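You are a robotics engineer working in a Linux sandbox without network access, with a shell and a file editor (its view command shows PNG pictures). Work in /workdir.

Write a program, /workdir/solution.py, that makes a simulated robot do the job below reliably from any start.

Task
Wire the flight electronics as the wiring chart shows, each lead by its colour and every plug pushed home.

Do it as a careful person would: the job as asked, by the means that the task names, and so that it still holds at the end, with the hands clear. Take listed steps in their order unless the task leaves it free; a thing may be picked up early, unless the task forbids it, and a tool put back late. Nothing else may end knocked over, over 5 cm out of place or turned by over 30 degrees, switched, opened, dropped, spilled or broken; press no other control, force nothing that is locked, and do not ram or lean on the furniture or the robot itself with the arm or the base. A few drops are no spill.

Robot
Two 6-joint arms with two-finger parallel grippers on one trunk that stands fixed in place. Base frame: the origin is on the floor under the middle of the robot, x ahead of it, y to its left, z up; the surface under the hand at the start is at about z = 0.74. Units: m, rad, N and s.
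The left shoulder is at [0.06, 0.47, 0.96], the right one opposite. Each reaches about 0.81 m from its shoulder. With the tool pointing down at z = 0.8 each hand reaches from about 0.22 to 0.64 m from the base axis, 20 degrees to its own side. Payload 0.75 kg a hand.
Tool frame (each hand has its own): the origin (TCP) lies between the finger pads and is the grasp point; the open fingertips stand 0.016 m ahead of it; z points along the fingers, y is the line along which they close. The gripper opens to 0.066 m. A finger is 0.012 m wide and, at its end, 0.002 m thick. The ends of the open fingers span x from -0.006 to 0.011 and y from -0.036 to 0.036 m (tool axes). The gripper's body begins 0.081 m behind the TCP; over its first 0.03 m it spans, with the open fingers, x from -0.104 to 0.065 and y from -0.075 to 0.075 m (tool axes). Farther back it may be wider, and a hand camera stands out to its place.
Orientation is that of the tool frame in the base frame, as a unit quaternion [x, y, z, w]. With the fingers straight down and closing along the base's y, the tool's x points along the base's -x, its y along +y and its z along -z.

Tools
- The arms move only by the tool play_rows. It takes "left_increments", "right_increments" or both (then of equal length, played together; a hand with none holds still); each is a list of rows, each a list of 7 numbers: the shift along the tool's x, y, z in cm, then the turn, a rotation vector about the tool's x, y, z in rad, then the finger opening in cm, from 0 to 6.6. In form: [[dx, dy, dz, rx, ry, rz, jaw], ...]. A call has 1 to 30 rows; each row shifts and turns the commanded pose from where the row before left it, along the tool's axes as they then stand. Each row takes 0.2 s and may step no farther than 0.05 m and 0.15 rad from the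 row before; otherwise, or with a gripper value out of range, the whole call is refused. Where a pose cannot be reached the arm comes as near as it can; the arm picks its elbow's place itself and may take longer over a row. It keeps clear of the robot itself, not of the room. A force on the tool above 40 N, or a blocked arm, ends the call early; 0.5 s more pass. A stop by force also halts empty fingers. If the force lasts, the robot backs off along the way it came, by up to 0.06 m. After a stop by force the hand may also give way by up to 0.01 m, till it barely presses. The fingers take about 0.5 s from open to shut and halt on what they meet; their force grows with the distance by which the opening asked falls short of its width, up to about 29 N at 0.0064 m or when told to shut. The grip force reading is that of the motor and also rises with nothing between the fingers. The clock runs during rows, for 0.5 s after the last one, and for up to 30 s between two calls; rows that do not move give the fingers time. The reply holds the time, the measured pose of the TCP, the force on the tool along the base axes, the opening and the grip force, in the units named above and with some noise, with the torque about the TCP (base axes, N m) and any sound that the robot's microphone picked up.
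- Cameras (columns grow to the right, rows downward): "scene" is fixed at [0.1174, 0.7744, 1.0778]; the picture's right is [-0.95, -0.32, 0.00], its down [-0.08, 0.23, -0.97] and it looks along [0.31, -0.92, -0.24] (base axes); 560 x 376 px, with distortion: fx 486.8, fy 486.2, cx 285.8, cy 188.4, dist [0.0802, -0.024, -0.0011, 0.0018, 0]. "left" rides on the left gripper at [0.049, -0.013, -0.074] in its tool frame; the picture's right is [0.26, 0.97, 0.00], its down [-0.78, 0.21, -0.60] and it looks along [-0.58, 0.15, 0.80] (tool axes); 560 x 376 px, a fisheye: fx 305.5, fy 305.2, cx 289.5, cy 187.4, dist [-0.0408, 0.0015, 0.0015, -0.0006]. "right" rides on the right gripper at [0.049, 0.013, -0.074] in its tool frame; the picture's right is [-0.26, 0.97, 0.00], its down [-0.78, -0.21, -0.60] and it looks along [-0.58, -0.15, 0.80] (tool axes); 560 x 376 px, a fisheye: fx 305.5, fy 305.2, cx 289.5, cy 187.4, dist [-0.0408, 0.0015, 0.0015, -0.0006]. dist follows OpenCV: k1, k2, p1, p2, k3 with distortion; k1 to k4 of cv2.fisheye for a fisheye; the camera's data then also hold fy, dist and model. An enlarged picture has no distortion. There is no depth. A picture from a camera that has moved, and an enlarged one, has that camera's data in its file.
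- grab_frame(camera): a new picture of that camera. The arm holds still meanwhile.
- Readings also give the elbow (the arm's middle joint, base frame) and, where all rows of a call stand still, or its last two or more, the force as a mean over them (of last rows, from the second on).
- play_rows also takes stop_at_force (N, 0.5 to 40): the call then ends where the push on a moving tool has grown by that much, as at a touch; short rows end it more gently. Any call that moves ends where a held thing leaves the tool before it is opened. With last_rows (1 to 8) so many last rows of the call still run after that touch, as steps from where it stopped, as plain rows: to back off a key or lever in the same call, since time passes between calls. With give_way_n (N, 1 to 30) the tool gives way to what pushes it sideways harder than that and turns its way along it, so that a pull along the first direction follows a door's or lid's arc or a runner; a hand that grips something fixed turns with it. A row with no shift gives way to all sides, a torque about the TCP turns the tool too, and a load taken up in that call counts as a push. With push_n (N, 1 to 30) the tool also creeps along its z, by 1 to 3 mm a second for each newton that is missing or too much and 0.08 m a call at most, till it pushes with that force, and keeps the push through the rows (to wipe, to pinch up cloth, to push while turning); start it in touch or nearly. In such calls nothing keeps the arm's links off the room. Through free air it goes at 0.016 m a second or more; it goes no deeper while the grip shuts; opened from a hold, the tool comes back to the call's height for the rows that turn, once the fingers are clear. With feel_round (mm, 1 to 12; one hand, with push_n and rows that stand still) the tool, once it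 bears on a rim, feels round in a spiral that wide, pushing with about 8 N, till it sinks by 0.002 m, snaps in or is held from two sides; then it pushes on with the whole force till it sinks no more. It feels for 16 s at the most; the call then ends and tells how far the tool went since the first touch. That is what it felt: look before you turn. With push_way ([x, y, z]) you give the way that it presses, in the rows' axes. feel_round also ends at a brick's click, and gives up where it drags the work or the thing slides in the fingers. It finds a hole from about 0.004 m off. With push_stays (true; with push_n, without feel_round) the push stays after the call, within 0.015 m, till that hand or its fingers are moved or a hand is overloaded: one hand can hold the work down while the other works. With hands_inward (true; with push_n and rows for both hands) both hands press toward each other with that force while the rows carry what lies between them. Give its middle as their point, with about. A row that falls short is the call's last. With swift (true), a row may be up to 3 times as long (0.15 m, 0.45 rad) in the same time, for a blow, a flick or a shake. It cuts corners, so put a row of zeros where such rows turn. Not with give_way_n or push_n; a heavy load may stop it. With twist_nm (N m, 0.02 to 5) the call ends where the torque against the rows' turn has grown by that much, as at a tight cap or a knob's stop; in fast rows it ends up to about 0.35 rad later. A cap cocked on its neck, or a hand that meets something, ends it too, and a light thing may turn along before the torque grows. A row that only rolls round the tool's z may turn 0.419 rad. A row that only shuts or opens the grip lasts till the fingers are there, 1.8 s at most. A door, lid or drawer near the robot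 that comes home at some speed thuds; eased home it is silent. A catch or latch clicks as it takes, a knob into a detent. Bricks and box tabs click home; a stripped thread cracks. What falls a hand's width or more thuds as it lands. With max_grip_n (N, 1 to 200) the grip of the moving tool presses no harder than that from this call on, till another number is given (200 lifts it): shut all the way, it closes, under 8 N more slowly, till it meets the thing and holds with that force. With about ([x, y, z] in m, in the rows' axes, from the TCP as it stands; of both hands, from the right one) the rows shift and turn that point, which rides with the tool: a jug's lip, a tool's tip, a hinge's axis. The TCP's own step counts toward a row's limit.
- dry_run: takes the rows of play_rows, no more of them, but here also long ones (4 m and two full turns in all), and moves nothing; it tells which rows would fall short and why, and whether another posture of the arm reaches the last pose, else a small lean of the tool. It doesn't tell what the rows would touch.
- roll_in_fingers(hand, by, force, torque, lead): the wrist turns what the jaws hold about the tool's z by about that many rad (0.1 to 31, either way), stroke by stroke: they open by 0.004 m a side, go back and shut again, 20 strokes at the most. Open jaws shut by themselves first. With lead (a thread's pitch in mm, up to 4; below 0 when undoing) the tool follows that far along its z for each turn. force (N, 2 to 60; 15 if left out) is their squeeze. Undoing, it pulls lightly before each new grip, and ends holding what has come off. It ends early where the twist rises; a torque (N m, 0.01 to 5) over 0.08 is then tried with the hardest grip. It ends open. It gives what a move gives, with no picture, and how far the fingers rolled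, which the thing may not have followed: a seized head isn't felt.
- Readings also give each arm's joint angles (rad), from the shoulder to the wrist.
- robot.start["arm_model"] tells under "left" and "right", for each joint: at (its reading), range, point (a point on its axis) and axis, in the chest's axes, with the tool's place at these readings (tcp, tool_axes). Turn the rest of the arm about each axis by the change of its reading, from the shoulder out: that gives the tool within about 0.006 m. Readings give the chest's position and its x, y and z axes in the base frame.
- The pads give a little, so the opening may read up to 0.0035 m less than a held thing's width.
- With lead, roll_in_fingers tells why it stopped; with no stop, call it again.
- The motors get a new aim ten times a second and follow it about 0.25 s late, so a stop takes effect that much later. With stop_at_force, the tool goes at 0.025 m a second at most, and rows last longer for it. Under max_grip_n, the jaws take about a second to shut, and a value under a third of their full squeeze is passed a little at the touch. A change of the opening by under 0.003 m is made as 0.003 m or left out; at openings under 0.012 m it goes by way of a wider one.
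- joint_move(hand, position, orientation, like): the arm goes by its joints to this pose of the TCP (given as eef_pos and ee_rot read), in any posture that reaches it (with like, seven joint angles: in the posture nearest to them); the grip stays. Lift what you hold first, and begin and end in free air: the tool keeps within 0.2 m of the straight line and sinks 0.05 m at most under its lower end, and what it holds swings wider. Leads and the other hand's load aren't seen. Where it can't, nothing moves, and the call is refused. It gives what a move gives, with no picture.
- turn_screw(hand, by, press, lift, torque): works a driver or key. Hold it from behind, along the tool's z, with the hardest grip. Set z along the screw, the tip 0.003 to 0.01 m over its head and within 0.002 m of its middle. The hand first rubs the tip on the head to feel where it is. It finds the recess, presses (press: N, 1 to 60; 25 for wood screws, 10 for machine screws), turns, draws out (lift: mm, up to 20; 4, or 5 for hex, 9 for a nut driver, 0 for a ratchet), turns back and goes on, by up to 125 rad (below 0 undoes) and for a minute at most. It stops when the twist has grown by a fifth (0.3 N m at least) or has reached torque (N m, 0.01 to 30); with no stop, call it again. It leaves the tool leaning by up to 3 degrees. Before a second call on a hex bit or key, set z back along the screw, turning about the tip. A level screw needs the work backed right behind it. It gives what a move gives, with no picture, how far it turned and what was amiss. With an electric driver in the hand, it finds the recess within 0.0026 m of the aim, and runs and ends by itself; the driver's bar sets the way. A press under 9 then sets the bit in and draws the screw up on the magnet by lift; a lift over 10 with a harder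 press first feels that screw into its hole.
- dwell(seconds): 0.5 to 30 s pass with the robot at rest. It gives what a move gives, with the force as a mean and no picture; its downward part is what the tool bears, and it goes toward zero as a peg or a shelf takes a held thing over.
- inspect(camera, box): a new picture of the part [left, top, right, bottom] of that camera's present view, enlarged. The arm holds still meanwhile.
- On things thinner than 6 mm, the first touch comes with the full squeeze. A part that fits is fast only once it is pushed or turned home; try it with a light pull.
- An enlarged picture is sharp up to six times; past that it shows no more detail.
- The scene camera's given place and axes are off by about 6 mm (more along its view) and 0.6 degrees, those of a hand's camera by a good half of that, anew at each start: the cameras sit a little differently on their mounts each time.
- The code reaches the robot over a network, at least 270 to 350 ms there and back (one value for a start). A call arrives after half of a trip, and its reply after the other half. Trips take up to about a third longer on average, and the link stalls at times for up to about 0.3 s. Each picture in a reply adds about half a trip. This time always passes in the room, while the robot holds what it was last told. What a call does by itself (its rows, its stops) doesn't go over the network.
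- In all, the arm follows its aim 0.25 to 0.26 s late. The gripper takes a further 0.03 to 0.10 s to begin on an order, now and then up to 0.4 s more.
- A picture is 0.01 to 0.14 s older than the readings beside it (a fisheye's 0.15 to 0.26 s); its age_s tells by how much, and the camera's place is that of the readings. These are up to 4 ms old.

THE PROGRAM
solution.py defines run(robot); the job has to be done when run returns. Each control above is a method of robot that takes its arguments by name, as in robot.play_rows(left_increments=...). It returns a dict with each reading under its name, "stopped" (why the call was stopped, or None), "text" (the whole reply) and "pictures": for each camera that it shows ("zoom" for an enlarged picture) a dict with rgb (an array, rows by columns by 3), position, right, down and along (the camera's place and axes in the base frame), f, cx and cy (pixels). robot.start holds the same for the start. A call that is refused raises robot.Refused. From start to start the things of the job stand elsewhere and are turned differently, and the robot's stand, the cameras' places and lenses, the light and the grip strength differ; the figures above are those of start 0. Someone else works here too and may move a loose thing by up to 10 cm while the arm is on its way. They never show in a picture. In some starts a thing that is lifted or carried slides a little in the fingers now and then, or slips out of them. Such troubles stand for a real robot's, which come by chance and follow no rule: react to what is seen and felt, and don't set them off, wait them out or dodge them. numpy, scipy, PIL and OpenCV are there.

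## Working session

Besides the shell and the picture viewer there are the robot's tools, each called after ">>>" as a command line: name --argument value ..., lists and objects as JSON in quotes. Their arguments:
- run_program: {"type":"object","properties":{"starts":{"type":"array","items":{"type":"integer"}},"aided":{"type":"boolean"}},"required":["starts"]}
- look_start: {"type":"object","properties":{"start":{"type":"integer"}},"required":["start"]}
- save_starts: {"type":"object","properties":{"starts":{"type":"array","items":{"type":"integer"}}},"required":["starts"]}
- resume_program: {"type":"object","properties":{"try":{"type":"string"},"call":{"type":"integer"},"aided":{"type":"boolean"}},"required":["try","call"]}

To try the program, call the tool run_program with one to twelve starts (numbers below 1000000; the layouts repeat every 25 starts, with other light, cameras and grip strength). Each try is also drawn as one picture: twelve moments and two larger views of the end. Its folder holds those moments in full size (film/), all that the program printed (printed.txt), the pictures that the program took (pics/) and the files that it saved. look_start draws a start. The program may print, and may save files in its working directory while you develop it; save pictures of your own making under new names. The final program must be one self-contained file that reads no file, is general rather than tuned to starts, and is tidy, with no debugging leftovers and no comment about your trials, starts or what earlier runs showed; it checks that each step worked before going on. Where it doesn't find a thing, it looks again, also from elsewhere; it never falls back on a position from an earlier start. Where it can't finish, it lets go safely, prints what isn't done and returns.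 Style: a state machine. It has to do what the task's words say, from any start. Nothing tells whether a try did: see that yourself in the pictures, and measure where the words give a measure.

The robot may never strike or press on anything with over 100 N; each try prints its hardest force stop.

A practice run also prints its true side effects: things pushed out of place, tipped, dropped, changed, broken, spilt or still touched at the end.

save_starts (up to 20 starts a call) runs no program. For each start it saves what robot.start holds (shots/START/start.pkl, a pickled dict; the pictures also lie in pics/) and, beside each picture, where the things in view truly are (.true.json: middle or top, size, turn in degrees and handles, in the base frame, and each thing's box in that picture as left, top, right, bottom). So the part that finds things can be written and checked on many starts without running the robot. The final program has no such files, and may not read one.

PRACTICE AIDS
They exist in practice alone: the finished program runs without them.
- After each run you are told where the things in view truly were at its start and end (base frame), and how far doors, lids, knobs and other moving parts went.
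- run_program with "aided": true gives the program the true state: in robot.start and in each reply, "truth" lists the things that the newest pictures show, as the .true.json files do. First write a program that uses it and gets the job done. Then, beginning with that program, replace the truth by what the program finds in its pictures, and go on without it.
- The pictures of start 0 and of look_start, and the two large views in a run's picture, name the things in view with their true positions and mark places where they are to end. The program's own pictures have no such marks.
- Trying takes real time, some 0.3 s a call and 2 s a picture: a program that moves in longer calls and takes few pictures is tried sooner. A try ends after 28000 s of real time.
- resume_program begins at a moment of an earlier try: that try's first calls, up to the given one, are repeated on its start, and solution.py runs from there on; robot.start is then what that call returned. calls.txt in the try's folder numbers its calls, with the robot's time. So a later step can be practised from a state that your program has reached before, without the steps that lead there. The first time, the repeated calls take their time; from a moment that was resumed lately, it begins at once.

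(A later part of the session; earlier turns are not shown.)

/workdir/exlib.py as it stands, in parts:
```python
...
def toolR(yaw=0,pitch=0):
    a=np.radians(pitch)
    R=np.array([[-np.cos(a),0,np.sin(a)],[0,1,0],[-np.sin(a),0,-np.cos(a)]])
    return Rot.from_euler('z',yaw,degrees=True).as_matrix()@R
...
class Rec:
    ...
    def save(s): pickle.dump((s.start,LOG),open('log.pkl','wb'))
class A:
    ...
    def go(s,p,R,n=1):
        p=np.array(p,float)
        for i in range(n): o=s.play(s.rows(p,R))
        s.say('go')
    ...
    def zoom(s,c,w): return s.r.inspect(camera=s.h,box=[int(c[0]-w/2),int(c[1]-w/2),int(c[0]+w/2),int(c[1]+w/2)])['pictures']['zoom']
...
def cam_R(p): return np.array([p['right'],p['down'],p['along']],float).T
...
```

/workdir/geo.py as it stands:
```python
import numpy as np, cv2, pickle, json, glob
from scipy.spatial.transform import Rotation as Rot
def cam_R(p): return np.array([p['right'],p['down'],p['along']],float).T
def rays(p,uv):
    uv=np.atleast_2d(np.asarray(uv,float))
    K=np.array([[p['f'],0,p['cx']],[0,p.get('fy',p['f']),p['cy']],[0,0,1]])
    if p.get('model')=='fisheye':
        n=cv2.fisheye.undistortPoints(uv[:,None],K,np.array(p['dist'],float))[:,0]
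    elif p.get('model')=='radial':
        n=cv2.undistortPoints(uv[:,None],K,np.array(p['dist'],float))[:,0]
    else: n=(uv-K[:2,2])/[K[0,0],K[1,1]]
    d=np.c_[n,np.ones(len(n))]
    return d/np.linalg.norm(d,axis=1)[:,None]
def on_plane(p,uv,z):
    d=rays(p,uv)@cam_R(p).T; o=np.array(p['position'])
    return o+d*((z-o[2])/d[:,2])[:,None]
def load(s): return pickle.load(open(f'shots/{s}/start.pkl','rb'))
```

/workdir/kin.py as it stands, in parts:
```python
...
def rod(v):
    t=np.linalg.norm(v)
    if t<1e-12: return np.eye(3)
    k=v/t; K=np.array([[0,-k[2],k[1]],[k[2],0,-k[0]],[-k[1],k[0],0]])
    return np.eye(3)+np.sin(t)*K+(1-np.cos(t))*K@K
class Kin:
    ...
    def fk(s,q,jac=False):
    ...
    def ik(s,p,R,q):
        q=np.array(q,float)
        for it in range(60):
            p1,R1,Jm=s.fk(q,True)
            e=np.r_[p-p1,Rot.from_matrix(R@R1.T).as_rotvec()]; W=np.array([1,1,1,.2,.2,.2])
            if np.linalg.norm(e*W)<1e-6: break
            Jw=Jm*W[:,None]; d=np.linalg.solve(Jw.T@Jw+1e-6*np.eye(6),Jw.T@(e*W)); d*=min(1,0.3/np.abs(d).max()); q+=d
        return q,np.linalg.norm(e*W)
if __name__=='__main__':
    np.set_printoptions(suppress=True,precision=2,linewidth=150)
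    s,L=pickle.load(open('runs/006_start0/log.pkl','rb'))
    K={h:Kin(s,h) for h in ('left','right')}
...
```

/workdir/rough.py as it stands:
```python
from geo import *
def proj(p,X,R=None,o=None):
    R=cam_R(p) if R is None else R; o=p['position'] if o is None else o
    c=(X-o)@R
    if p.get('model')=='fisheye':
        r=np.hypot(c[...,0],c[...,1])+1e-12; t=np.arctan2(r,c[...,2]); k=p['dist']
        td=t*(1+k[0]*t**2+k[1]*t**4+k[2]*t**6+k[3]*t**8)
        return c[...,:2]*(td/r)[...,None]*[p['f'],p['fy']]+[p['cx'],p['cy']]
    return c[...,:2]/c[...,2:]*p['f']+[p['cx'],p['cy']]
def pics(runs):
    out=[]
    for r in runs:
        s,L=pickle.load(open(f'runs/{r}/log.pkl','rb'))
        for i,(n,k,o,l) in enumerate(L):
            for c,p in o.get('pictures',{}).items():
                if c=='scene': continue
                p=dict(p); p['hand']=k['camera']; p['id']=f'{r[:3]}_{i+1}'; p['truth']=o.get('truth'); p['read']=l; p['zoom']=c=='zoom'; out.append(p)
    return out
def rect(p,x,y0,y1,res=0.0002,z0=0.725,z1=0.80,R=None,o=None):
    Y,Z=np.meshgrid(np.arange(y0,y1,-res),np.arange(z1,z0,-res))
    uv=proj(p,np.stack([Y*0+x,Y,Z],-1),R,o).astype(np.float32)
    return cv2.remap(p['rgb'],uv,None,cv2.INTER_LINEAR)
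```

View /workdir/tmp/a.png

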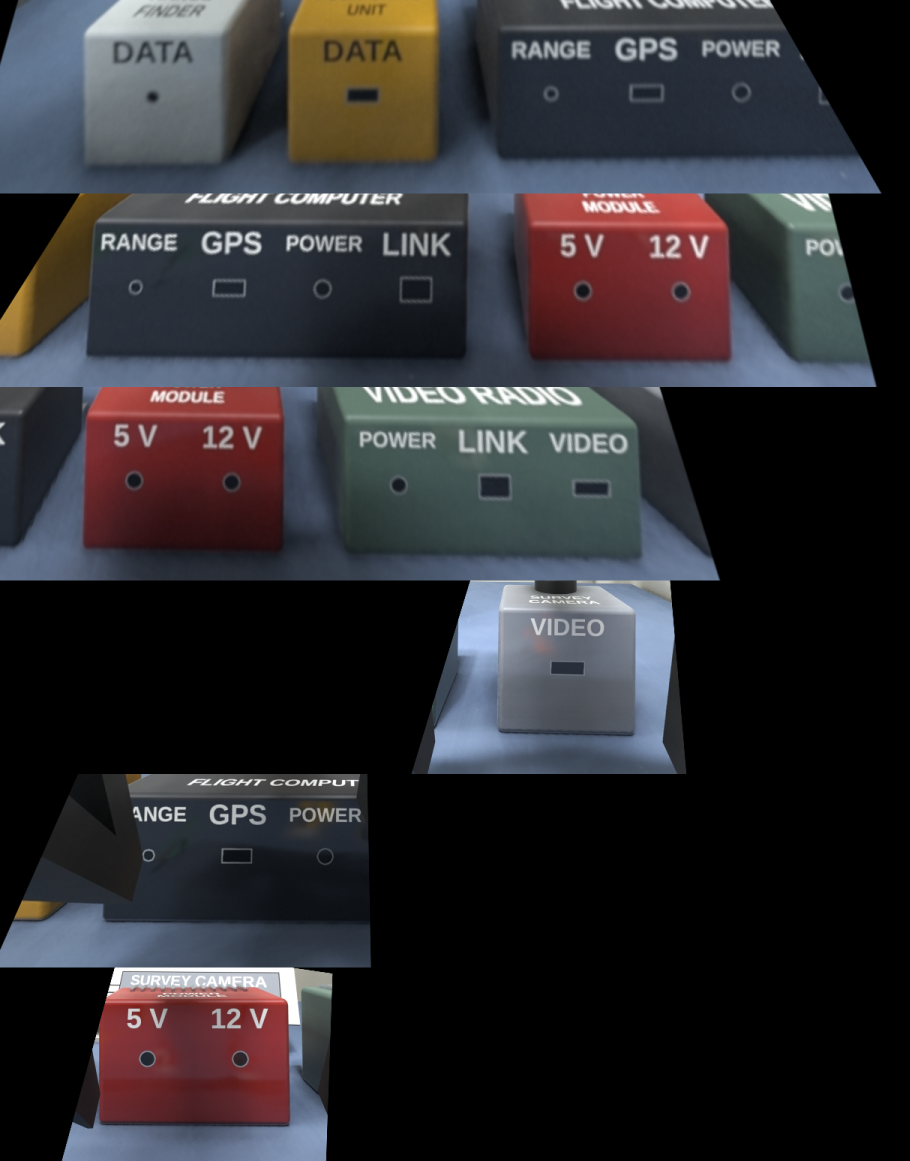

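```bash
cd /workdir; cat > boot.py <<'E'
from rough import *
from scipy.optimize import least_squares
from scipy.sparse import lil_matrix
from kin import rod
np.set_printoptions(suppress=True,precision=2,linewidth=150)
ALL=pics(['004_start0','006_start0','007_start0']) if False else pics(['006_start0','007_start0'])
P={p['id']:p for p in ALL}
REF={'range':('006_33',.515,.2231,.7723,1),'pos':('006_33',.515,.1307,.7732,1),'fc':('006_52',.5,-.0212,.7735,4),'pm':('006_91',.5,-.1803,.7734,2),'radio':('006_91',.5,-.3178,.7713,3),'cam':('007_30',.5,-.4495,.7765,1)}
names=list(REF); RES=0.0001; B0,B1=0.032,-0.014
def half(n): return REF[n][4]*0.021+0.004
def gray(p):
    if 'g' not in p: p['g']=np.sqrt(p['rgb'].astype(np.float32).mean(2)+4)
    return p['g']
def face(bp,a,b,dx=0):
    c,s=np.cos(bp[3]),np.sin(bp[3])
    return np.stack([bp[0]+dx*c-s*a,bp[1]+dx*s+c*a,bp[2]+b],-1)
def rectf(p,R,o,bp,n,m=0,res=RES,dx=0):
    na=int(round((2*half(n)+2*m)/res)); nb=int(round((B0-B1+2*m)/res))
    a,b=np.meshgrid(half(n)+m-(np.arange(na)+.5)*res,B0+m-(np.arange(nb)+.5)*res)
    X=face(bp,a,b,dx); uv=proj(p,X,R,o).astype(np.float32); ok=((X-o)@R)[...,2]>0.02
    H,W=gray(p).shape
    ok&=(uv[...,0]>0)&(uv[...,0]<W-1)&(uv[...,1]>0)&(uv[...,1]<H-1)
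    return cv2.remap(gray(p),uv,None,cv2.INTER_CUBIC,borderMode=cv2.BORDER_REPLICATE),ok
def hp(I,res,s0=0.0002,s1=0.002): return cv2.GaussianBlur(I,(0,0),max(.3,s0/res))-cv2.GaussianBlur(I,(0,0),s1/res)
def patches(n):
    k=REF[n][4]; out=[]
    for i in range(k):
        c=((k-1)/2-i)*0.042
        out.append((c,0,.010,.008))
        for d in ((-.008,.008) if n=='pm' else (-.012,0,.012)): out.append((c+d,.019,.007,.007))
    return out
def peak(r):
    _,v,_,(x,y)=cv2.minMaxLoc(r)
    if not(0<x<r.shape[1]-1 and 0<y<r.shape[0]-1): return 0,x,y
    g=np.array([r[y,x+1]-r[y,x-1],r[y+1,x]-r[y-1,x]])/2; xy=(r[y+1,x+1]+r[y-1,x-1]-r[y+1,x-1]-r[y-1,x+1])/4
    H=np.array([[r[y,x+1]+r[y,x-1]-2*v,xy],[xy,r[y+1,x]+r[y-1,x]-2*v]])
    if np.linalg.det(H)<=0: return 0,x,y
    d=-np.linalg.solve(H,g); return v,x+d[0],y+d[1]
def match(p,R,o,bp,n,T,m,thr,dx=0,sh=(0,0)):
    bq=bp.copy(); bq[:3]=face(bp,np.array(sh[0]),np.array(sh[1]),dx)
    I,ok=rectf(p,R,o,bq,n,m); I=hp(I,RES); mp=int(round(m/RES)); out=[]
    for j,(a,b,ha,hb) in enumerate(patches(n)):
        x0,x1,y0,y1=[int(round(v/RES)) for v in (half(n)-a-ha,half(n)-a+ha,B0-b-hb,B0-b+hb)]
        if not ok[y0+mp:y1+mp,x0+mp:x1+mp].all(): continue
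        v,x,y=peak(cv2.matchTemplate(I[y0:y1+2*mp,x0:x1+2*mp],T[y0:y1,x0:x1],cv2.TM_CCOEFF_NORMED))
        if v>thr: out.append((n,j,proj(p,face(bq,np.array(a-(x-mp)*RES),np.array(b-(y-mp)*RES)),R,o),v))
    return out
def coarse(p,R,o,bp,n,T):
    res=0.0005; Tc=cv2.resize(T,None,fx=.2,fy=.2,interpolation=cv2.INTER_AREA); Tc=cv2.GaussianBlur(Tc,(0,0),1)[8:-8,8:-8]; best=(0,)
    for dx in np.arange(-0.024,0.025,0.006):
        I,ok=rectf(p,R,o,bp,n,0.02,res,dx)
        if ok.mean()<0.15: continue
        I=hp(I,res,0.0006)*cv2.erode(ok.astype(np.float32),np.ones((5,5)))
        I=I/(np.sqrt(cv2.GaussianBlur(I*I,(0,0),8))+0.15)
        r=cv2.matchTemplate(I,Tc,cv2.TM_CCORR)[8:-8,8:-8]/np.linalg.norm(Tc)/np.sqrt(Tc.size)
        _,v,_,(x,y)=cv2.minMaxLoc(r)
        if v>best[0]: best=(v,dx,(-(x-40)*res,-(y-40)*res))
    return best
def ortho(R): return Rot.from_matrix(R).as_matrix()
def BA(obs,cams,boxes,off):
    ids=sorted(obs); keys=[(n,j) for n in names for j in range(len(patches(n)))]; ki={k:i for i,k in enumerate(keys)}
    base=np.array([patches(n)[j][:2] for n,j in keys]); bi=np.array([names.index(n) for n,j in keys])
    nc=len(ids); b0=np.array([boxes[n] for n in names])
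    O=[(np.array([ki[(n,j)] for n,j,_,_ in obs[i]]),np.array([uv for _,_,uv,_ in obs[i]])) for i in ids]
    def unpack(x): return x[:6*nc].reshape(-1,6),b0+x[6*nc:6*nc+24].reshape(6,4),x[6*nc+24:].reshape(-1,2)
    def f(x):
        c,b,d=unpack(x); ab=base+d; X=face(b[bi].T,ab[:,0],ab[:,1]); r=[]
        for k,i in enumerate(ids):
            R=rod(c[k,:3])@cams[i][0]; o=cams[i][1]+c[k,3:]
            r.append(((proj(P[i],X[O[k][0]],R,o)-O[k][1])/0.25).ravel())
            r.append((o-P[i]['position'])/0.012); r.append(Rot.from_matrix(R@ortho(cam_R(P[i])).T).as_rotvec()/0.06)
        r.append((d/0.004).ravel()); r.append((b[:,2]-b[:,2].mean())/0.002)
        return np.concatenate(r)
    x=np.zeros(6*nc+24+2*len(keys)); n=len(f(x)); S=lil_matrix((n,len(x)),dtype=int); row=0
    for k in range(nc):
        for q in O[k][0]:
            S[row:row+2,6*k:6*k+6]=1; S[row:row+2,6*nc+4*bi[q]:6*nc+4*bi[q]+4]=1; S[row:row+2,6*nc+24+2*q:6*nc+26+2*q]=1; row+=2
        S[row:row+6,6*k:6*k+6]=1; row+=6
    for q in range(2*len(keys)): S[row+q,6*nc+24+q]=1
    S[-6:,6*nc:6*nc+24]=1
    from scipy.optimize._numdiff import approx_derivative,group_columns
    S=S.tocsr(); G=group_columns(S)
    for it in range(12):
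        r=f(x); Jm=approx_derivative(f,x,abs_step=1e-7,method='2-point',sparsity=(S,G)).toarray()
        w=1/(1+(r/max(2.5,20*0.6**it))**2); x-=np.linalg.solve(Jm.T@(Jm*w[:,None])+1e-6*np.eye(len(x)),Jm.T@(w*r))
    c,b,d=unpack(x); r=f(x); print('BA n',len(r),'med',np.median(abs(r)),'>4',(abs(r)>4).mean())
    for k,i in enumerate(ids): cams[i]=(rod(c[k,:3])@cams[i][0],cams[i][1]+c[k,3:])
    for k,nm in enumerate(names): boxes[nm]=b[k]
    return d
if __name__=='__main__':
    boxes={n:np.array([r[1],r[2],r[3],0.]) for n,r in REF.items()}
    cams={i:(ortho(cam_R(p)),p['position'].copy()) for i,p in P.items() if p['zoom']}
    T={n:hp(rectf(P[REF[n][0]],*cams[REF[n][0]],boxes[n],n)[0],RES) for n in names}
    for rnd in range(4):
        obs={}
        for i in cams:
            ob=[]
            for n in names:
                if abs(boxes[n][1]-P[i]['position'][1])>0.2: continue
                if rnd==0 or i not in good:
                    c=coarse(P[i],*cams[i],boxes[n],n,T[n])
                    if c[0]<0.2: continue
                    m=match(P[i],*cams[i],boxes[n],n,T[n],0.003,0.65,c[1],c[2])
                else: m=match(P[i],*cams[i],boxes[n],n,T[n],0.0015,0.7 if rnd<3 else 0.8)
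                if len(m)>=3: ob+=m
            if len(ob)>=4: obs[i]=ob
        good=set(obs); print('round',rnd,len(obs),sum(map(len,obs.values())))
        d=BA(obs,cams,boxes,None); print('patch off rms',d.std()*1000)
        raw={}
        for n in names:
            acc=0;W=0; acr=0
            for i in obs:
                js=[j for nn,j,_,_ in obs[i] if nn==n]
                if not js: continue
                I,ok=rectf(P[i],*cams[i],boxes[n],n); w=np.zeros_like(I)+1e-4*ok
                for j in js:
                    a,b,ha,hb=patches(n)[j]; x0,x1,y0,y1=[max(0,int(round(v/RES))) for v in (half(n)-a-ha-.002,half(n)-a+ha+.002,B0-b-hb-.002,B0-b+hb+.002)]; w[y0:y1,x0:x1]=1
                v=boxes[n][:3]-cams[i][1]; w=cv2.GaussianBlur(w,(0,0),5)*ok*(P[i]['f']/np.linalg.norm(v)**2*v[0])**3/1e11
                acc=acc+w*hp(I,RES); acr=acr+w*I**2; W=W+w
            T[n]=(acc/(W+1e-12)).astype(np.float32); raw[n]=(acr/(W+1e-12)).astype(np.float32)
    for n in names: print(n,boxes[n][:3]*1000,np.degrees(boxes[n][3]))
    for i in sorted(obs,key=lambda s:(s[:3],int(s[4:]))): print(i,P[i]['hand'],len(obs[i]),(cams[i][1]-P[i]['position'])*1000,np.degrees(Rot.from_matrix(cams[i][0]@ortho(cam_R(P[i])).T).as_rotvec()))
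    pickle.dump((boxes,cams,T,obs),open('boot.pkl','wb'))
    im=np.zeros((460*3,1900),np.float32)
    for n,(x,y) in dict(range=(0,0),pos=(500,0),pm=(980,0),fc=(0,1),radio=(0,2),cam=(1350,2)).items(): im[y*460:y*460+460,x:x+T[n].shape[1]]=T[n]/abs(T[n]).max()
    cv2.imwrite('tmp/a.png',cv2.resize(128+127*im,None,fx=.5,fy=.5,interpolation=cv2.INTER_AREA))
E
time python3 boot.py
```

```text
round 0 43 333
BA n 1022 med 0.1264517789718223 >4 0.0
patch off rms 0.7167186511911553
round 1 44 356
BA n 1074 med 0.06064444587826756 >4 0.0
patch off rms 0.21172921995927552
round 2 44 355
BA n 1072 med 0.05107531428382117 >4 0.0
patch off rms 0.08923487507463414
round 3 44 348
BA n 1058 med 0.051162994600544534 >4 0.0
patch off rms 0.05385350794807906
range [514.55 217.69 776.95] -0.10372872877914807
pos [514.24 126.74 776.95] -0.14807184631105985
fc [513.89 -18.84 776.75] -0.18581806906988657
pm [ 513.15 -180.05  776.72] -0.2025839087101606
radio [ 512.51 -321.47  776.64] -0.21446224671270095
cam [ 511.79 -450.78  776.91] -0.4799459646962157
006_3 left 4 [ 3.55 -0.34  0.31] [ 0.62 -0.87  0.25]
006_6 left 4 [2.37 1.65 1.04] [-0.01 -1.21 -0.49]
006_9 left 4 [-0.72 -1.73  2.39] [-0.13 -0.5  -0.66]
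006_12 left 4 [ 2.91 -1.08  0.16] [ 0.48 -0.79 -0.01]
006_18 left 4 [-0.99 -2.05  2.89] [-0.24 -0.3  -0.89]
006_21 left 7 [ 3.71 -1.01  0.81] [ 0.42 -1.13 -0.05]
006_24 left 6 [ 1.56 -0.62  1.35] [-0.09 -0.96 -0.64]
006_27 left 8 [ 2.97 -1.42  1.05] [ 0.39 -0.84 -0.16]
006_30 left 9 [ 1.32 -1.25  1.82] [-0.08 -0.75 -0.71]
006_33 left 19 [-1.38 -1.46  2.11] [-0.13 -0.48 -0.81]
006_36 left 11 [-1.08 -0.91  2.23] [-0.08 -0.57 -0.65]
006_40 right 8 [-1.27  3.7  -0.07] [ 0.8  -3.    1.14]
006_43 right 11 [-0.55  1.39 -1.62] [-0.06 -3.28  0.04]
006_46 right 11 [-2.13  3.92 -0.04] [ 0.73 -2.54  1.39]
006_49 right 8 [-1.25  1.35 -1.51] [-0.15 -3.    0.2 ]
006_52 right 22 [-0.91  0.36 -1.58] [-0.26 -4.01 -0.16]
006_55 right 6 [-1.07  3.51  0.6 ] [ 0.84 -2.82  1.51]
006_58 right 5 [-0.13  1.15 -0.72] [-0.3  -2.58  0.48]
006_61 right 6 [-0.05 -0.05 -1.26] [-0.71 -4.   -0.29]
006_67 right 5 [-0.47  0.52 -0.31] [-0.57 -2.14  0.49]
006_70 right 7 [-0.49 -0.47 -0.71] [-0.89 -3.54  0.06]
006_73 right 8 [-1.45  3.25 -0.02] [ 0.72 -1.71  1.76]
006_76 right 7 [-0.84  1.82  0.07] [ 0.14 -1.82  1.12]
006_79 right 11 [-0.37 -0.4  -0.81] [-0.99 -3.28  0.14]
006_91 right 22 [-0.45  0.33 -0.85] [-0.48 -3.59  0.09]
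006_94 right 19 [-0.45 -0.52 -0.7 ] [-0.92 -2.92  0.19]
007_3 right 6 [-0.05  2.06 -0.21] [ 0.52 -2.57  1.21]
007_6 right 6 [-0.06  0.61 -1.06] [-0.46 -2.72  0.38]
007_9 right 6 [ 0.04  0.61 -0.66] [-0.45 -3.99  0.12]
007_12 right 8 [ 0.04  0.03 -0.72] [-0.36 -2.53  0.73]
007_15 right 8 [-0.31 -2.03 -1.06] [-1.57 -2.53  0.03]
007_18 right 10 [-0.57 -1.32 -1.21] [-1.54 -3.32 -0.17]
007_21 right 7 [ 0.28  0.27 -0.22] [-0.46 -2.32  0.6 ]
007_24 right 7 [-0.76 -1.81 -0.71] [-1.7 -2.3 -0.1]
007_27 right 7 [-0.59 -1.43 -0.91] [-1.64 -3.09 -0.12]
007_30 right 4 [ 0.96 -0.42  1.1 ] [-0.7  -1.45  0.72]
007_33 right 4 [-0.34 -1.18  0.48] [-2.11 -1.38 -0.45]
007_36 right 4 [-0.05 -1.63 -0.26] [-1.9  -2.35 -0.14]
007_39 right 7 [-0.18 -1.58 -0.34] [-1.56 -2.33 -0.02]
007_42 right 6 [-0.11 -0.59 -1.71] [-0.73 -3.23  0.19]
007_45 right 5 [-0.13  0.48 -1.54] [-0.18 -3.67  0.23]
007_48 right 5 [-0.05  1.72 -0.44] [ 0.61 -3.22  1.  ]
007_52 left 8 [-0.64 -1.82  1.5 ] [-0.07 -0.4  -0.72]
007_55 left 4 [ 0.34 -1.44  1.42] [ 0.07 -0.51 -0.37][ WARN:0@43.011] global loadsave.cpp:1063 imwrite_ Unsupported depth image for selected encoder is fallbacked to CV_8U.

real	0m43.158s
user	0m47.817s
sys	0m2.708s
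```

View /workdir/tmp/a.png

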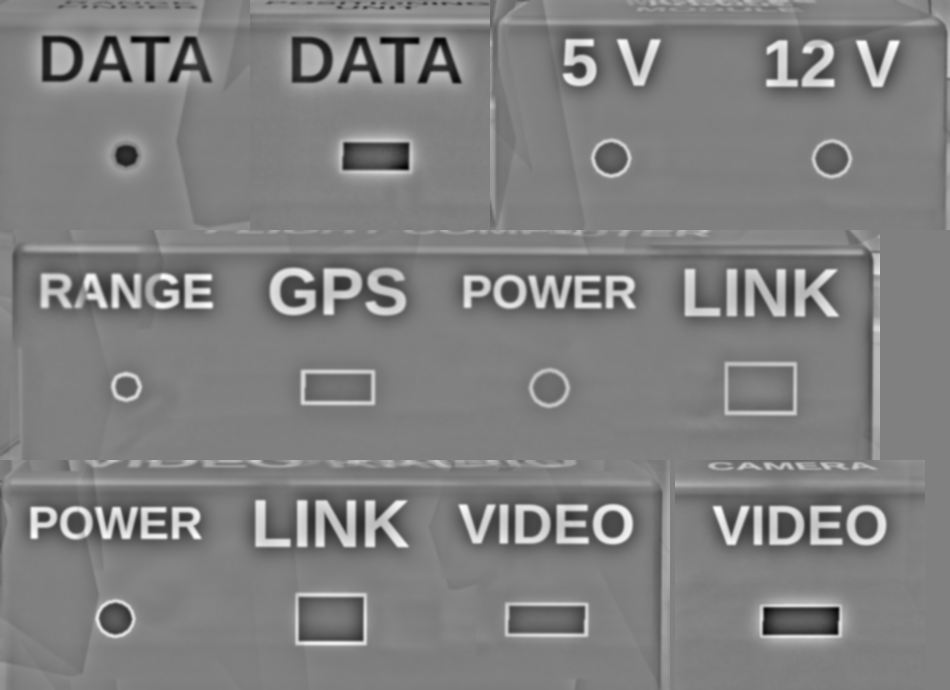

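```bash
cd /workdir
cat > sysid.py <<'E'
from kin import *
import sys
np.set_printoptions(suppress=True,precision=1,linewidth=170,floatmode='fixed')
def series(run):
    s,L=pickle.load(open(f'runs/{run}/log.pkl','rb'))
    K={h:Kin(s,h) for h in ('left','right')}; C={h:[K[h].p0.copy(),K[h].R0.copy(),K[h].q0.copy()] for h in K}; out=[]
    for i,(n,k,o,l) in enumerate(L):
        if n!='play_rows': continue
        for h in K:
            if h+'_increments' not in k: continue
            p,R,q=C[h]; qs=[q]
            for r in k[h+'_increments']:
                p=p+R@np.array(r[:3])/100; R=R@rod(np.array(r[3:6])); q,_=K[h].ik(p,R,q); qs.append(q)
            C[h]=[p,R,q]
            qm,_=K[h].ik(np.array(o[h+'_eef_pos']),Rot.from_quat(o[h+'_ee_rot']).as_matrix(),np.array(o[h+'_joint angles'])[J])
            out.append((i+1,h,np.array(qs),qm,o))
    return out,K
if __name__=='__main__':
    for i,h,qs,qm,o in series(sys.argv[1])[0]:
        print(i,h[0],np.degrees(qm).round(0).astype(int),'last step',(qs[-1]-qs[-2])*1000,'cmd-meas',(qs[-1]-qm)*1000)
E
python3 sysid.py 007_start0
```

```text
1 r [ 46  31 109 -59  28  96] last step [   7.5   87.1  -18.0 -207.5  -36.5  215.7] cmd-meas [  2.1   4.2  -2.3 -20.3  -7.1  15.6]
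4 r [ 36  27 107 -22  24  38] last step [ -58.2  -22.7  -24.4  261.9   21.1 -379.0] cmd-meas [ -1.3 -21.8  -5.2  16.6  -0.2 -12.6]
7 r [ 44  31  93 -30  46  78] last step [ 23.6  25.6 -65.1  -2.0  84.1 107.4] cmd-meas [ 0.7  6.1 -7.4 -2.7  0.6  7.4]
10 r [ 27  24 119 -29  21  53] last step [ -70.9  -10.6   71.9   14.5  -83.1 -116.0] cmd-meas [  0.5 -13.5  10.8 -16.6  -9.3  13.6]
13 r [ 18  22 112  -1  34   4] last step [ -49.1   -6.5  -54.6  100.1  102.1 -221.4] cmd-meas [ -3.8 -20.7  -4.5   1.7  -0.9  -6.7]
16 r [ 26  22 105 -12  43  49] last step [ 26.5  11.0 -32.5 -29.0  40.1 147.2] cmd-meas [  0.4   4.8  -2.7 -11.2  -3.4   7.6]
19 r [ 21  22 122 -27  18  46] last step [ -37.7    5.9   98.2 -141.1 -151.7   27.6] cmd-meas [ -3.2 -14.8  21.3 -35.3 -19.8  27.0]
22 r [ 12  20 115   2  32  -5] last step [ -47.2   -4.7  -57.3   88.8  109.2 -208.2] cmd-meas [ -3.6 -18.7  -6.4 -12.5   3.9   5.0]
25 r [ 21  20 109 -12  40  45] last step [ 29.4   9.5 -30.1 -34.9  39.7 155.9] cmd-meas [-0.4  5.1 -3.9 -7.1 -1.6  1.8]
28 r [  6  19 127 -10  12  15] last step [ -81.1   10.4   65.9   61.8 -123.7 -194.2] cmd-meas [ -6.0  -4.9   9.0 -25.4 -11.2  13.1]
31 r [ -2  19 117   7  32 -22] last step [ -36.9    6.4  -74.7   23.1  126.2 -136.8] cmd-meas [ -5.1 -10.8 -11.0 -12.1   6.9   1.0]
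34 r [  8  18 115  -8  36  29] last step [ 33.4   1.2 -15.5 -47.9  26.3 172.4] cmd-meas [ -1.8 -17.1  -8.5 -16.8   2.5  15.4]
37 r [ 12  12 121  -7  32  18] last step [ 25.4 -36.1  41.3  14.8 -24.3 -69.2] cmd-meas [ -2.3 -16.4  10.1  -5.2  -6.0  -3.3]
40 r [ 35  18 113 -21  34  50] last step [ 60.6  31.0 -43.8 -33.6  18.8  80.9] cmd-meas [  1.0   3.9  -2.9 -12.5  -1.8  13.9]
43 r [ 48  29  96 -29  41  68] last step [ 49.0  54.4 -86.2 -23.8  39.6  54.8] cmd-meas [-2.4  6.7 -9.9  0.6 -2.3 -4.0]
46 r [ 55  39  91 -48  39  90] last step [  37.6   61.4  -38.1 -113.4   -1.0  129.5] cmd-meas [  0.8   4.4  -4.3 -13.7  -4.2  14.0]
49 r [ 34  -5 119  -7  57  37] last step [-53.7 -64.0  12.6  48.5  77.4 -85.7] cmd-meas [ -4.3 -13.3   5.9   3.3   7.0  -4.6]
50 l [ 52  34  85 -26  48  68] last step [-17.0  56.0   0.4 -75.8 -78.4  52.5] cmd-meas [  2.3  13.6   2.9 -15.2  -3.3   9.1]
53 l [ 43  26 105 -30  36  66] last step [-42.2 -41.4  80.6 -17.0 -47.4 -14.9] cmd-meas [  2.2 -21.8  12.2 -11.0  -0.1  -0.9]
```

```bash
cd /workdir; cat exlib.py > solution.py; sed -n '/^J=/,/^if __name__/p' kin.py | head -n -1 >> solution.py; cat >> solution.py <<'E'
class JA(A):
    def __init__(s,r,h):
        A.__init__(s,r,h); s.K=Kin(r.start,h); s.cp,s.cR,s.cq=s.K.p0.copy(),s.K.R0.copy(),s.K.q0.copy()
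    def play(s,rows,**k):
        for r in rows:
            s.cp=s.cp+s.cR@np.array(r[:3])/100; s.cR=s.cR@rod(np.array(r[3:6])); s.cq,_=s.K.ik(s.cp,s.cR,s.cq)
        return A.play(s,rows,**k)
    def qrows(s,qs):
        p0,R0=s.cp,s.cR; out=[]
        for q in qs:
            p,R=s.K.fk(q); out.append(list(R0.T@(p-p0)*100)+list(Rot.from_matrix(R0.T@R).as_rotvec())+[s.jaw]); p0,R0=p,R
        return out
def run(robot):
    r=Rec(robot)
    for h,y,pitch,sg in (('left',0.127,25,np.array([1,1,-1,1,1,1])),('right',-0.02,40,np.array([1,1,-1,1,-1,-1]))):
        L=JA(r,h)
        L.go([0.44,y,0.80],toolR(0,pitch),2)
        q0=L.cq.copy()
        amp=np.array([0.6,1,1,1.3,1,1.2])*sg
        for k in list(range(1,8))+list(range(7,-9,-1))+list(range(-7,9))+[8,8]:
            L.play(L.qrows([q0+0.004*k*amp]))
            p=L.zoom((290 if h=='left' else 280,150),230)
        L.go([0.35,y+(0.2 if h=='left' else -0.2),0.95],toolR(0,10))
    r.save()
E
```

```text
(no output)
```

>>> run_program --starts '[0]'

```text
start 0: the program ran to its end; ended at 141 s after 170 calls; force stops 0; side effects: none; picture: runs/008_start0/film.png
truly, at the start (base frame, m): green lead middle [0.327, 0.09, 0.742]; green plug middle [0.448, 0.123, 0.745], turned -87.0 degrees; green plug middle [0.451, 0.067, 0.745], turned -87.0 degrees; blue lead middle [0.343, 0.218, 0.742]; blue plug middle [0.452, 0.275, 0.745], turned -75.0 degrees; blue plug middle [0.466, 0.221, 0.745], turned -75.0 degrees; red lead middle [0.303, -0.2, 0.742]; red plug middle [0.419, -0.157, 0.746], turned -83.0 degrees; red plug middle [0.426, -0.213, 0.746], turned -83.0 degrees; yellow lead middle [0.306, -0.08, 0.742]; yellow plug middle [0.414, -0.016, 0.746], turned -72.0 degrees;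 yellow plug middle [0.431, -0.069, 0.746], turned -72.0 degrees; orange lead middle [0.288, -0.428, 0.742]; orange plug middle [0.401, -0.378, 0.746], turned -79.0 degrees; orange plug middle [0.412, -0.433, 0.746], turned -79.0 degrees; white lead middle [0.325, -0.344, 0.742]
truly, at the end (base frame, m): green lead middle [0.327, 0.09, 0.742]; green plug middle [0.448, 0.123, 0.745], turned -87.0 degrees; green plug middle [0.451, 0.067, 0.745], turned -87.0 degrees; blue lead middle [0.343, 0.218, 0.742]; blue plug middle [0.452, 0.275, 0.745], turned -75.0 degrees; blue plug middle [0.466, 0.221, 0.745], turned -75.0 degrees; red lead middle [0.303, -0.2, 0.742]; red plug middle [0.419, -0.157, 0.746], turned -83.0 degrees; red plug middle [0.426, -0.213, 0.746], turned -83.0 degrees; yellow lead middle [0.306, -0.08, 0.742]; yellow plug middle [0.414, -0.016, 0.746], turned -72.0 degrees; yellow plug middle [0.431, -0.069, 0.746], turned -72.0 degrees; orange lead middle [0.288, -0.428, 0.742]; orange plug middle [0.401, -0.378, 0.746], turned -79.0 degrees; orange plug middle [0.412, -0.433, 0.746], turned -79.0 degrees; white lead middle [0.325, -0.344, 0.742]
2 go left [440.5 126.2 801.3] [ -0.4 -25.2   0.1] F [1.2, -0.5, 2.5] w 0.0661 0.1 t 4.0 
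85 go left [352.5 324.1 945.8] [ -0.5 -10.4  -0.1] F [7.8, -4.8, 0.3] w 0.0661 0.1 t 70.0 
87 go right [440.8 -19.2 800.3] [  0.3 -40.2  -0.5] F [-6.1, -11.3, 4.1] w 0.0661 0.0 t 74.8 
170 go right [ 354.7 -216.8  944. ] [ 0.3 -9.9  0.4] F [7.0, 6.3, -1.2] w 0.0661 0.1 t 140.8
```

```bash
cd /workdir; cat > glyphs.py <<'E'
from boot import *
import boot
boxes,cams,T,obs=pickle.load(open('boot.pkl','rb'))
PORTS={'range':['DATA'],'pos':['DATA'],'fc':['RANGE','GPS','POWER','LINK'],'pm':['5V','12V'],'radio':['POWER','LINK','VIDEO'],'cam':['VIDEO']}
res=0.00005; W={}
for n in names:
    for k,word in enumerate(PORTS[n]):
        c=((len(PORTS[n])-1)/2-k)*0.042
        acc=0;Ws=0
        for i in obs:
            js=[j for nn,j,_,_ in obs[i] if nn==n]; per=3 if n=='pm' else 4
            need=set(range(k*per,k*per+per))
            if not need<=set(js): continue
            a,b=np.meshgrid(c+0.021-(np.arange(840)+.5)*res,0.028-(np.arange(760)+.5)*res)
            I=cv2.remap(P[i]['rgb'].astype(np.float32).mean(2),proj(P[i],face(boxes[n],a,b),*cams[i]).astype(np.float32),None,cv2.INTER_CUBIC)
            v=boxes[n][:3]-cams[i][1]; w=(P[i]['f']/np.linalg.norm(v)**2*v[0])**3/1e11
            if n in('range','pos'): I=255-I
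            bg=cv2.GaussianBlur(cv2.morphologyEx(cv2.GaussianBlur(I,(0,0),3),cv2.MORPH_OPEN,np.ones((71,71))),(0,0),15)
            D=I-bg; top=cv2.GaussianBlur(cv2.dilate(cv2.GaussianBlur(D[50:320],(0,0),3),np.ones((121,121))),(0,0),20)
            D[50:320]/=np.maximum(top,0.3*top.max()); D[:50]=0; D[320:]=(I[320:]-np.median(I[320:]))/top.max()
            acc=acc+w*D; Ws+=w
        W[n,k]=acc/Ws; 
        # socket extents
        S=W[n,k][400:720]; S=-S if n in('range','pos') else S
        def edges(pr):
            g=np.gradient(cv2.GaussianBlur(pr[None].astype(np.float32),(0,0),1)[0]); m=len(pr)//2
            pk=lambda g:(lambda j:j+(g[j-1]-g[j+1])/(2*(g[j-1]+g[j+1]-2*g[j])))(1+np.argmax(g[1:-1]))
            return np.array([pk(-g[:m]),m+pk(g[m:])]),np.array([pk(g[:m]),m+pk(-g[m:])])
        ih,oh=edges(S[150:170,200:640].mean(0)); iv,ov=edges(S[:,410:430].mean(1))
        print(n,word,'inner',np.diff(ih)*.05,np.diff(iv)*.05,'outer',np.diff(oh)*.05,np.diff(ov)*.05,'centre a %.2f b %.2f'%(c*1000+21-(200+ih.mean()+.5)*.05,28-(400+iv.mean()+.5)*.05),end=' ')
        m=W[n,k][:320]>0.5; m[:,:20]=0; m[:,-20:]=0; ys,xs=np.nonzero(m); print('text a %.2f %.2f b %.2f %.2f'%(c*1000+21-xs.min()*.05,c*1000+21-(xs.max()+1)*.05,28-ys.min()*.05,28-(ys.max()+1)*.05))
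pickle.dump(W,open('words.pkl','wb'))
im=np.vstack([np.hstack([W[k][:320] for k in list(W)[i*4:i*4+4]]) for i in range(3)])
cv2.imwrite('tmp/a.png',cv2.resize(np.clip(im*255,0,255).astype(np.uint8),None,fx=.3,fy=.3,interpolation=cv2.INTER_AREA))
E
python3 glyphs.py
```

```text
range DATA inner [4.06] [4.23] outer [15.15] [12.64] centre a -0.26 b 0.83 text a 16.55 -17.30 b 24.80 15.55
pos DATA inner [13.36] [5.61] outer [14.6] [6.74] centre a -0.17 b 0.73 text a 16.60 -17.30 b 24.65 15.30
fc RANGE inner [4.21] [4.18] outer [5.89] [5.78] centre a 62.71 b 0.56 text a 79.80 45.55 b 23.30 16.25
fc GPS inner [13.4] [5.63] outer [14.78] [6.94] centre a 20.40 b 0.52 text a 34.00 6.85 b 24.40 14.95
fc POWER inner [6.52] [6.15] outer [7.91] [7.45] centre a -21.89 b 0.41 text a -4.80 -39.00 b 22.95 16.35
fc LINK inner [13.11] [9.02] outer [14.36] [10.62] centre a -64.15 b 0.29 text a -48.95 -79.70 b 24.20 14.70
pm 5V inner [6.57] [6.23] outer [7.84] [7.44] centre a 21.72 b 0.36 text a 31.40 11.90 b 24.15 14.80
pm 12V inner [6.61] [5.84] outer [7.89] [7.17] centre a -22.39 b 0.25 text a -9.30 -35.90 b 23.95 14.65
radio POWER inner [6.6] [5.11] outer [7.8] [6.62] centre a 43.88 b 0.27 text a 60.85 26.80 b 22.70 16.15
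radio LINK inner [13.05] [8.95] outer [14.26] [10.45] centre a 0.78 b 0.19 text a 15.90 -14.70 b 23.95 14.55
radio VIDEO inner [15.26] [5.63] outer [16.63] [6.77] centre a -42.33 b 0.06 text a -24.75 -59.55 b 23.15 15.15
cam VIDEO inner [15.19] [5.63] outer [16.46] [6.66] centre a -0.23 b -0.21 text a 17.40 -17.25 b 22.90 14.95
```

```bash
cd /workdir; ls runs
cat > plot.py <<'E'
import numpy as np, cv2
def plots(panels,cols,fn='tmp/a.png',w=260,h=200):
    out=[]
    for title,curves in panels:
        im=np.full((h,w,3),255,np.uint8); X=np.concatenate([np.asarray(c[0],float) for c in curves]); Y=np.concatenate([np.asarray(c[1],float) for c in curves])
        x0,x1,y0,y1=np.nanmin(X),np.nanmax(X),np.nanmin(Y),np.nanmax(Y)
        for k,c in enumerate(curves):
            pts=np.c_[8+(np.asarray(c[0])-x0)/(x1-x0+1e-9)*(w-16),h-18-(np.asarray(c[1])-y0)/(y1-y0+1e-9)*(h-40)]; pts=pts[np.isfinite(pts).all(1)].astype(np.int32)
            col=[(200,0,0),(0,0,220),(0,150,0),(0,0,0),(200,0,200),(0,150,200)][k%6]
            if len(c)<3: cv2.polylines(im,[pts],False,col,1,cv2.LINE_AA)
            for p in pts: cv2.circle(im,tuple(map(int,p)),1 if len(c)<3 else 2,col,-1)
        cv2.putText(im,title,(3,12),0,.4,(0,0,0)); cv2.putText(im,'x %.1f..%.1f y %.1f..%.1f'%(x0,x1,y0,y1),(3,h-4),0,.4,(0,0,0)); cv2.rectangle(im,(0,0),(w-1,h-1),(150,150,150)); out.append(im)
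    while len(out)%cols: out.append(out[0]*0)
    cv2.imwrite(fn,np.vstack([np.hstack(out[i:i+cols]) for i in range(0,len(out),cols)]))
E
python3 -c "
from sysid import *; from plot import *
S,K=series('008_start0'); pan=[]
for h in ('left','right'):
    s=[x for x in S if x[1]==h][1:-1]
    qc=np.array([x[2][-1] for x in s]); qm=np.array([x[3] for x in s])
    for j in range(6): pan.append((f'{h} j{j+1} meas vs cmd',[((qc[:,j]-qc[0,j])*1000,(qm[:,j]-qc[0,j])*1000)]))
plots(pan,6)
"
```

```text
002_start1
004_start0
005_start0
006_start0
007_start0
008_start0
```

View /workdir/tmp/a.png

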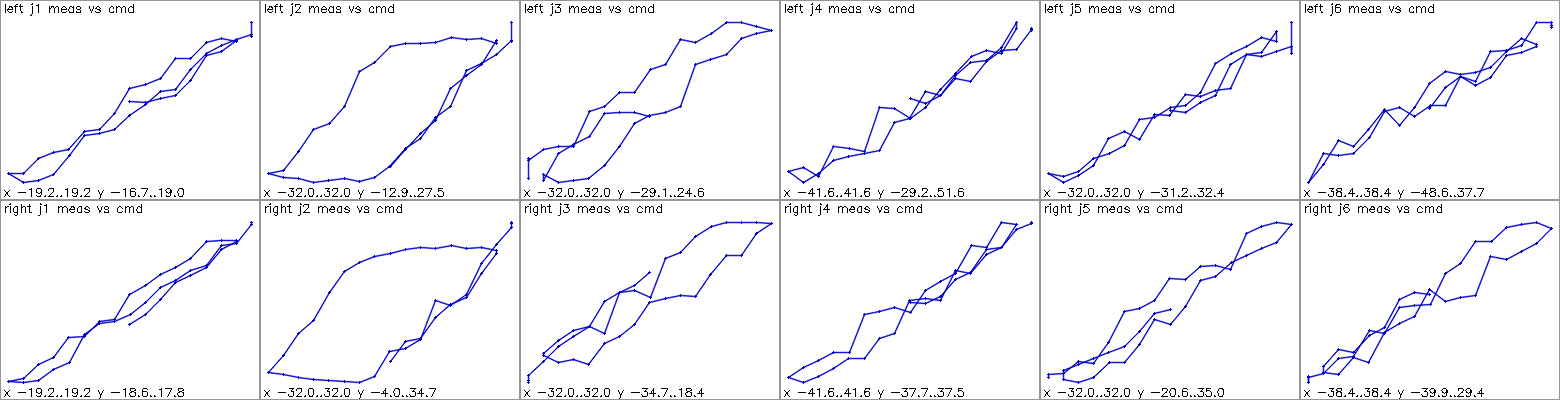

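```bash
cd /workdir; python3 -c "
from sysid import *; from plot import *
S,K=series('008_start0')
for h in ('left',):
    s=[x for x in S if x[1]==h][1:-1]
    for i,_,qs,qm,o in s:
        p,R=K[h].fk(qs[-1]); pm,Rm=K[h].fk(qm)
        print(i,'%5.1f'%((qs[-1][1]-s[0][2][-1][1])*1000),(qm-qs[-1])*1000,(pm-p)*1000,Rot.from_matrix(Rm@R.T).as_rotvec()*1000,o[h+'_contact_force'],o[h+'_torque'])
"
```

```text
2   0.0 [ 1.2 -9.0 -7.0 13.1 -3.0 -8.8] [ 1.0 -4.6  6.0] [-17.5  -3.7  -2.0] [1.2, -0.5, 2.5] [-0.15, 0.03, 0.02]
3   4.0 [-1.3 -8.7 -1.7  5.4 -7.7 -2.6] [ 1.7 -2.7  4.8] [-16.1  -6.0  -0.7] [-0.9, 0.4, 3.2] [0.09, -0.05, 0.0]
5   8.0 [-2.9 -8.6  2.3  4.2 -7.6 -1.5] [ 1.3 -0.9  3.6] [-12.8  -3.9   1.2] [-3.3, 5.9, 2.7] [-0.2, -0.12, -0.17]
7  12.0 [ -4.7  -9.4   5.9   8.8  -9.0 -11.1] [0.8 0.2 2.9] [-10.3   0.2  -3.3] [-5.8, 6.4, 2.2] [-0.17, -0.12, -0.14]
9  16.0 [ -3.6  -5.3   2.1  10.2  -0.4 -11.7] [0.2 0.8 1.6] [-3.2  3.9 -0.7] [-5.8, 8.9, 2.1] [-0.17, -0.1, -0.12]
11  20.0 [-0.5 -6.1  3.5  6.4 -0.7 -4.6] [-0.7  0.0  1.8] [-3.9  2.0  0.2] [-6.6, 8.7, 2.3] [-0.26, -0.01, -0.03]
13  24.0 [-2.1 -7.2  4.4  7.6 -3.6 -7.4] [-0.2  0.1  2.1] [-6.1  1.7 -1.2] [-4.9, 7.6, 3.1] [-0.18, -0.03, -0.05]
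15  28.0 [-1.9 -5.3 -0.5 15.2  0.7 -9.0] [-0.4 -0.6  2.1] [-7.8  5.6  3.7] [-5.3, 6.8, 2.9] [-0.1, 0.01, 0.02]
17  28.0 [-2.1 -6.0  1.3 12.2 -3.3 -8.0] [-0.1 -0.7  2.2] [-9.3  3.2  1.4] [-3.1, 5.5, 2.8] [-0.05, 0.05, 0.06]
19  24.0 [ 1.0 -0.8 -5.1  4.8  2.2  0.2] [ 0.3 -1.7  1.5] [-4.9 -0.3  3.1] [0.0, -1.1, 1.7] [0.16, 0.15, 0.1]
21  20.0 [ 2.4  3.0 -8.7 11.4  2.7 -2.4] [-0.5 -3.0  0.3] [-6.7  3.9  3.7] [1.5, -1.4, 1.8] [0.19, 0.09, 0.15]
23  16.0 [  1.4   7.5 -12.0  13.3   4.0  -6.1] [-0.1 -2.7 -1.2] [-4.0  6.2  3.2] [3.4, -4.7, -1.2] [0.16, 0.05, 0.02]
25  12.0 [  3.6  10.2 -11.5   9.8   3.8  -3.8] [-0.8 -3.0 -2.5] [-1.0  6.1  0.8] [4.3, -6.9, -1.1] [0.13, 0.14, 0.19]
27   8.0 [ 1.7 14.1 -9.0  7.2 -3.5 -0.2] [-0.5 -2.3 -4.9] [-2.7  6.4  1.4] [5.4, -8.1, -2.1] [0.16, 0.16, 0.2]
29   4.0 [ 2.6 18.2 -5.4  3.1 -4.7  6.4] [-1.6 -1.2 -7.7] [1.4 8.6 3.3] [7.5, -9.6, -5.4] [0.19, 0.13, 0.18]
31  -0.0 [ 4.2 21.4 -6.7  3.1 -1.6  4.6] [-2.4 -1.2 -9.0] [ 6.3 10.8  1.3] [5.9, -7.4, -6.6] [-0.14, 0.01, -0.02]
33  -4.0 [ 0.9 21.3 -9.9 13.1 -1.7 -3.8] [-1.5 -1.3 -8.6] [ 2.2 14.5  3.5] [8.5, -9.7, -5.7] [0.18, 0.18, 0.15]
35  -8.0 [ -0.1  22.9 -11.7  18.7   1.8  -8.8] [-1.6 -0.7 -9.2] [ 4.3 18.7  5.0] [8.9, -10.7, -6.3] [-0.05, 0.12, 0.12]
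37 -12.0 [ 1.7 18.2 -1.5  1.9 -4.9  5.1] [-2.1  0.2 -8.7] [ 5.2 10.7  2.2] [8.8, -9.7, -5.8] [0.11, 0.14, 0.15]
39 -16.0 [ 0.0 17.9 -4.1  8.5 -3.8 -1.3] [-1.6  0.0 -8.2] [ 3.4 12.9  2.8] [8.8, -10.5, -5.1] [0.2, 0.15, 0.17]
41 -20.0 [ 1.8 20.4 -6.5 14.6 -1.8 -5.5] [-2.6 -0.8 -9.1] [ 3.9 17.0  2.0] [5.9, -7.8, -5.8] [-0.17, 0.0, -0.04]
43 -24.0 [ 2.8 18.8 -4.8  4.5 -3.2  2.6] [-2.1 -0.9 -8.3] [ 4.3 10.9  1.1] [7.2, -9.1, -5.9] [0.09, 0.03, 0.06]
45 -28.0 [ 2.0 18.1 -7.1 14.3 -1.2 -5.6] [-2.2 -1.3 -7.8] [ 2.4 15.1  1.8] [6.4, -7.8, -6.8] [-0.16, 0.03, 0.04]
47 -32.0 [  4.3  21.3 -10.3  17.9   4.2 -10.2] [-3.1 -1.8 -8.8] [ 7.3 18.7 -0.1] [6.3, -6.5, -6.0] [-0.11, -0.04, -0.01]
49 -28.0 [ 0.1 16.2 -4.8  7.2 -3.2  0.5] [-1.1 -0.3 -7.1] [ 1.8 10.7  3.7] [8.1, -8.5, -5.0] [0.08, 0.12, 0.12]
51 -24.0 [-2.0 11.9  0.6  6.1 -4.5 -5.5] [-1.2  1.3 -6.4] [ 4.7 10.5 -0.9] [2.0, -2.3, -5.1] [-0.17, -0.13, -0.13]
53 -20.0 [-3.1  7.1  4.5  7.7 -4.6 -9.0] [-1.4  2.2 -5.1] [ 4.7 10.7 -2.0] [-1.0, 2.6, -1.8] [-0.18, -0.12, -0.14]
55 -16.0 [-1.2  3.5  4.8  4.2  1.9 -5.5] [-1.7  2.4 -3.4] [ 8.1  8.5 -0.2] [-4.4, 5.7, -1.4] [-0.18, -0.13, -0.2]
57 -12.0 [ 0.9 -0.1  5.8  0.8  0.8  4.0] [-1.8  1.4 -1.6] [2.8 4.4 3.6] [-3.1, 4.8, 1.3] [0.15, 0.02, 0.04]
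59  -8.0 [-1.0 -4.8 10.6 -2.9 -6.5  1.4] [-1.1  1.7 -0.3] [-0.4  0.3 -2.3] [-4.9, 6.0, 1.7] [0.12, 0.02, -0.01]
61  -4.0 [-2.7 -7.7  6.3  6.0 -0.5 -8.6] [-0.4  1.5  1.8] [-0.9  2.4 -1.4] [-7.0, 8.1, 2.4] [-0.15, -0.13, -0.2]
63  -0.0 [-2.0 -8.9  8.8  2.9 -4.8 -7.4] [-0.6  1.1  2.0] [-2.5  0.2 -4.8] [-5.4, 7.9, 2.5] [-0.08, -0.03, -0.05]
65   4.0 [ -1.9  -8.4   5.0  11.3  -0.4 -12.0] [-0.8  0.6  2.3] [-3.6  4.3 -1.9] [-6.5, 8.4, 2.0] [-0.13, -0.13, -0.22]
67   8.0 [ -1.3 -10.0   8.9   3.9  -5.1  -1.4] [-0.8  0.7  2.4] [-6.6  0.1  0.5] [-4.2, 8.2, 2.7] [-0.28, -0.03, -0.06]
69  12.0 [-3.4 -8.7  8.1  7.7 -6.7 -9.0] [-0.3  0.9  1.9] [-6.4  2.2 -2.5] [-7.5, 8.1, 2.9] [-0.03, -0.1, -0.17]
71  16.0 [ -1.1  -9.7  10.6   0.6 -10.0   2.6] [-0.7  0.3  2.1] [-9.4 -2.1 -0.0] [-6.8, 7.3, 2.8] [-0.26, 0.01, -0.04]
73  20.0 [ 0.0 -4.8  2.8  5.8 -0.5 -1.5] [-0.8 -0.2  1.4] [-4.3  2.0  2.2] [-6.1, 9.3, 2.5] [-0.25, -0.05, -0.02]
75  24.0 [-0.6 -7.0  6.7  5.9 -5.2 -3.9] [-1.0  0.0  1.5] [-6.1  1.7 -1.2] [-6.7, 7.8, 3.0] [-0.07, -0.08, -0.11]
77  28.0 [-1.8 -8.6 10.0  1.4 -7.3  4.1] [-0.6  1.0  1.7] [-7.6 -0.6  3.7] [-5.8, 8.3, 3.2] [-0.29, -0.01, -0.06]
79  32.0 [-2.9 -9.1 10.0  6.2 -9.4 -1.2] [-0.5  0.7  1.7] [-10.0   1.3   2.3] [-7.4, 8.5, 3.7] [-0.11, -0.12, -0.08]
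81  32.0 [ -3.4  -9.5  10.6   6.7 -12.1  -3.5] [-0.3  0.5  1.8] [-11.6   0.9  -0.0] [-7.1, 8.4, 2.0] [-0.13, -0.12, -0.09]
83  32.0 [-0.2 -4.5  4.3  6.0  0.4 -2.5] [-1.1  0.5  0.8] [-1.8  3.5  1.9] [-6.6, 8.5, 2.6] [-0.21, -0.07, -0.12]
```

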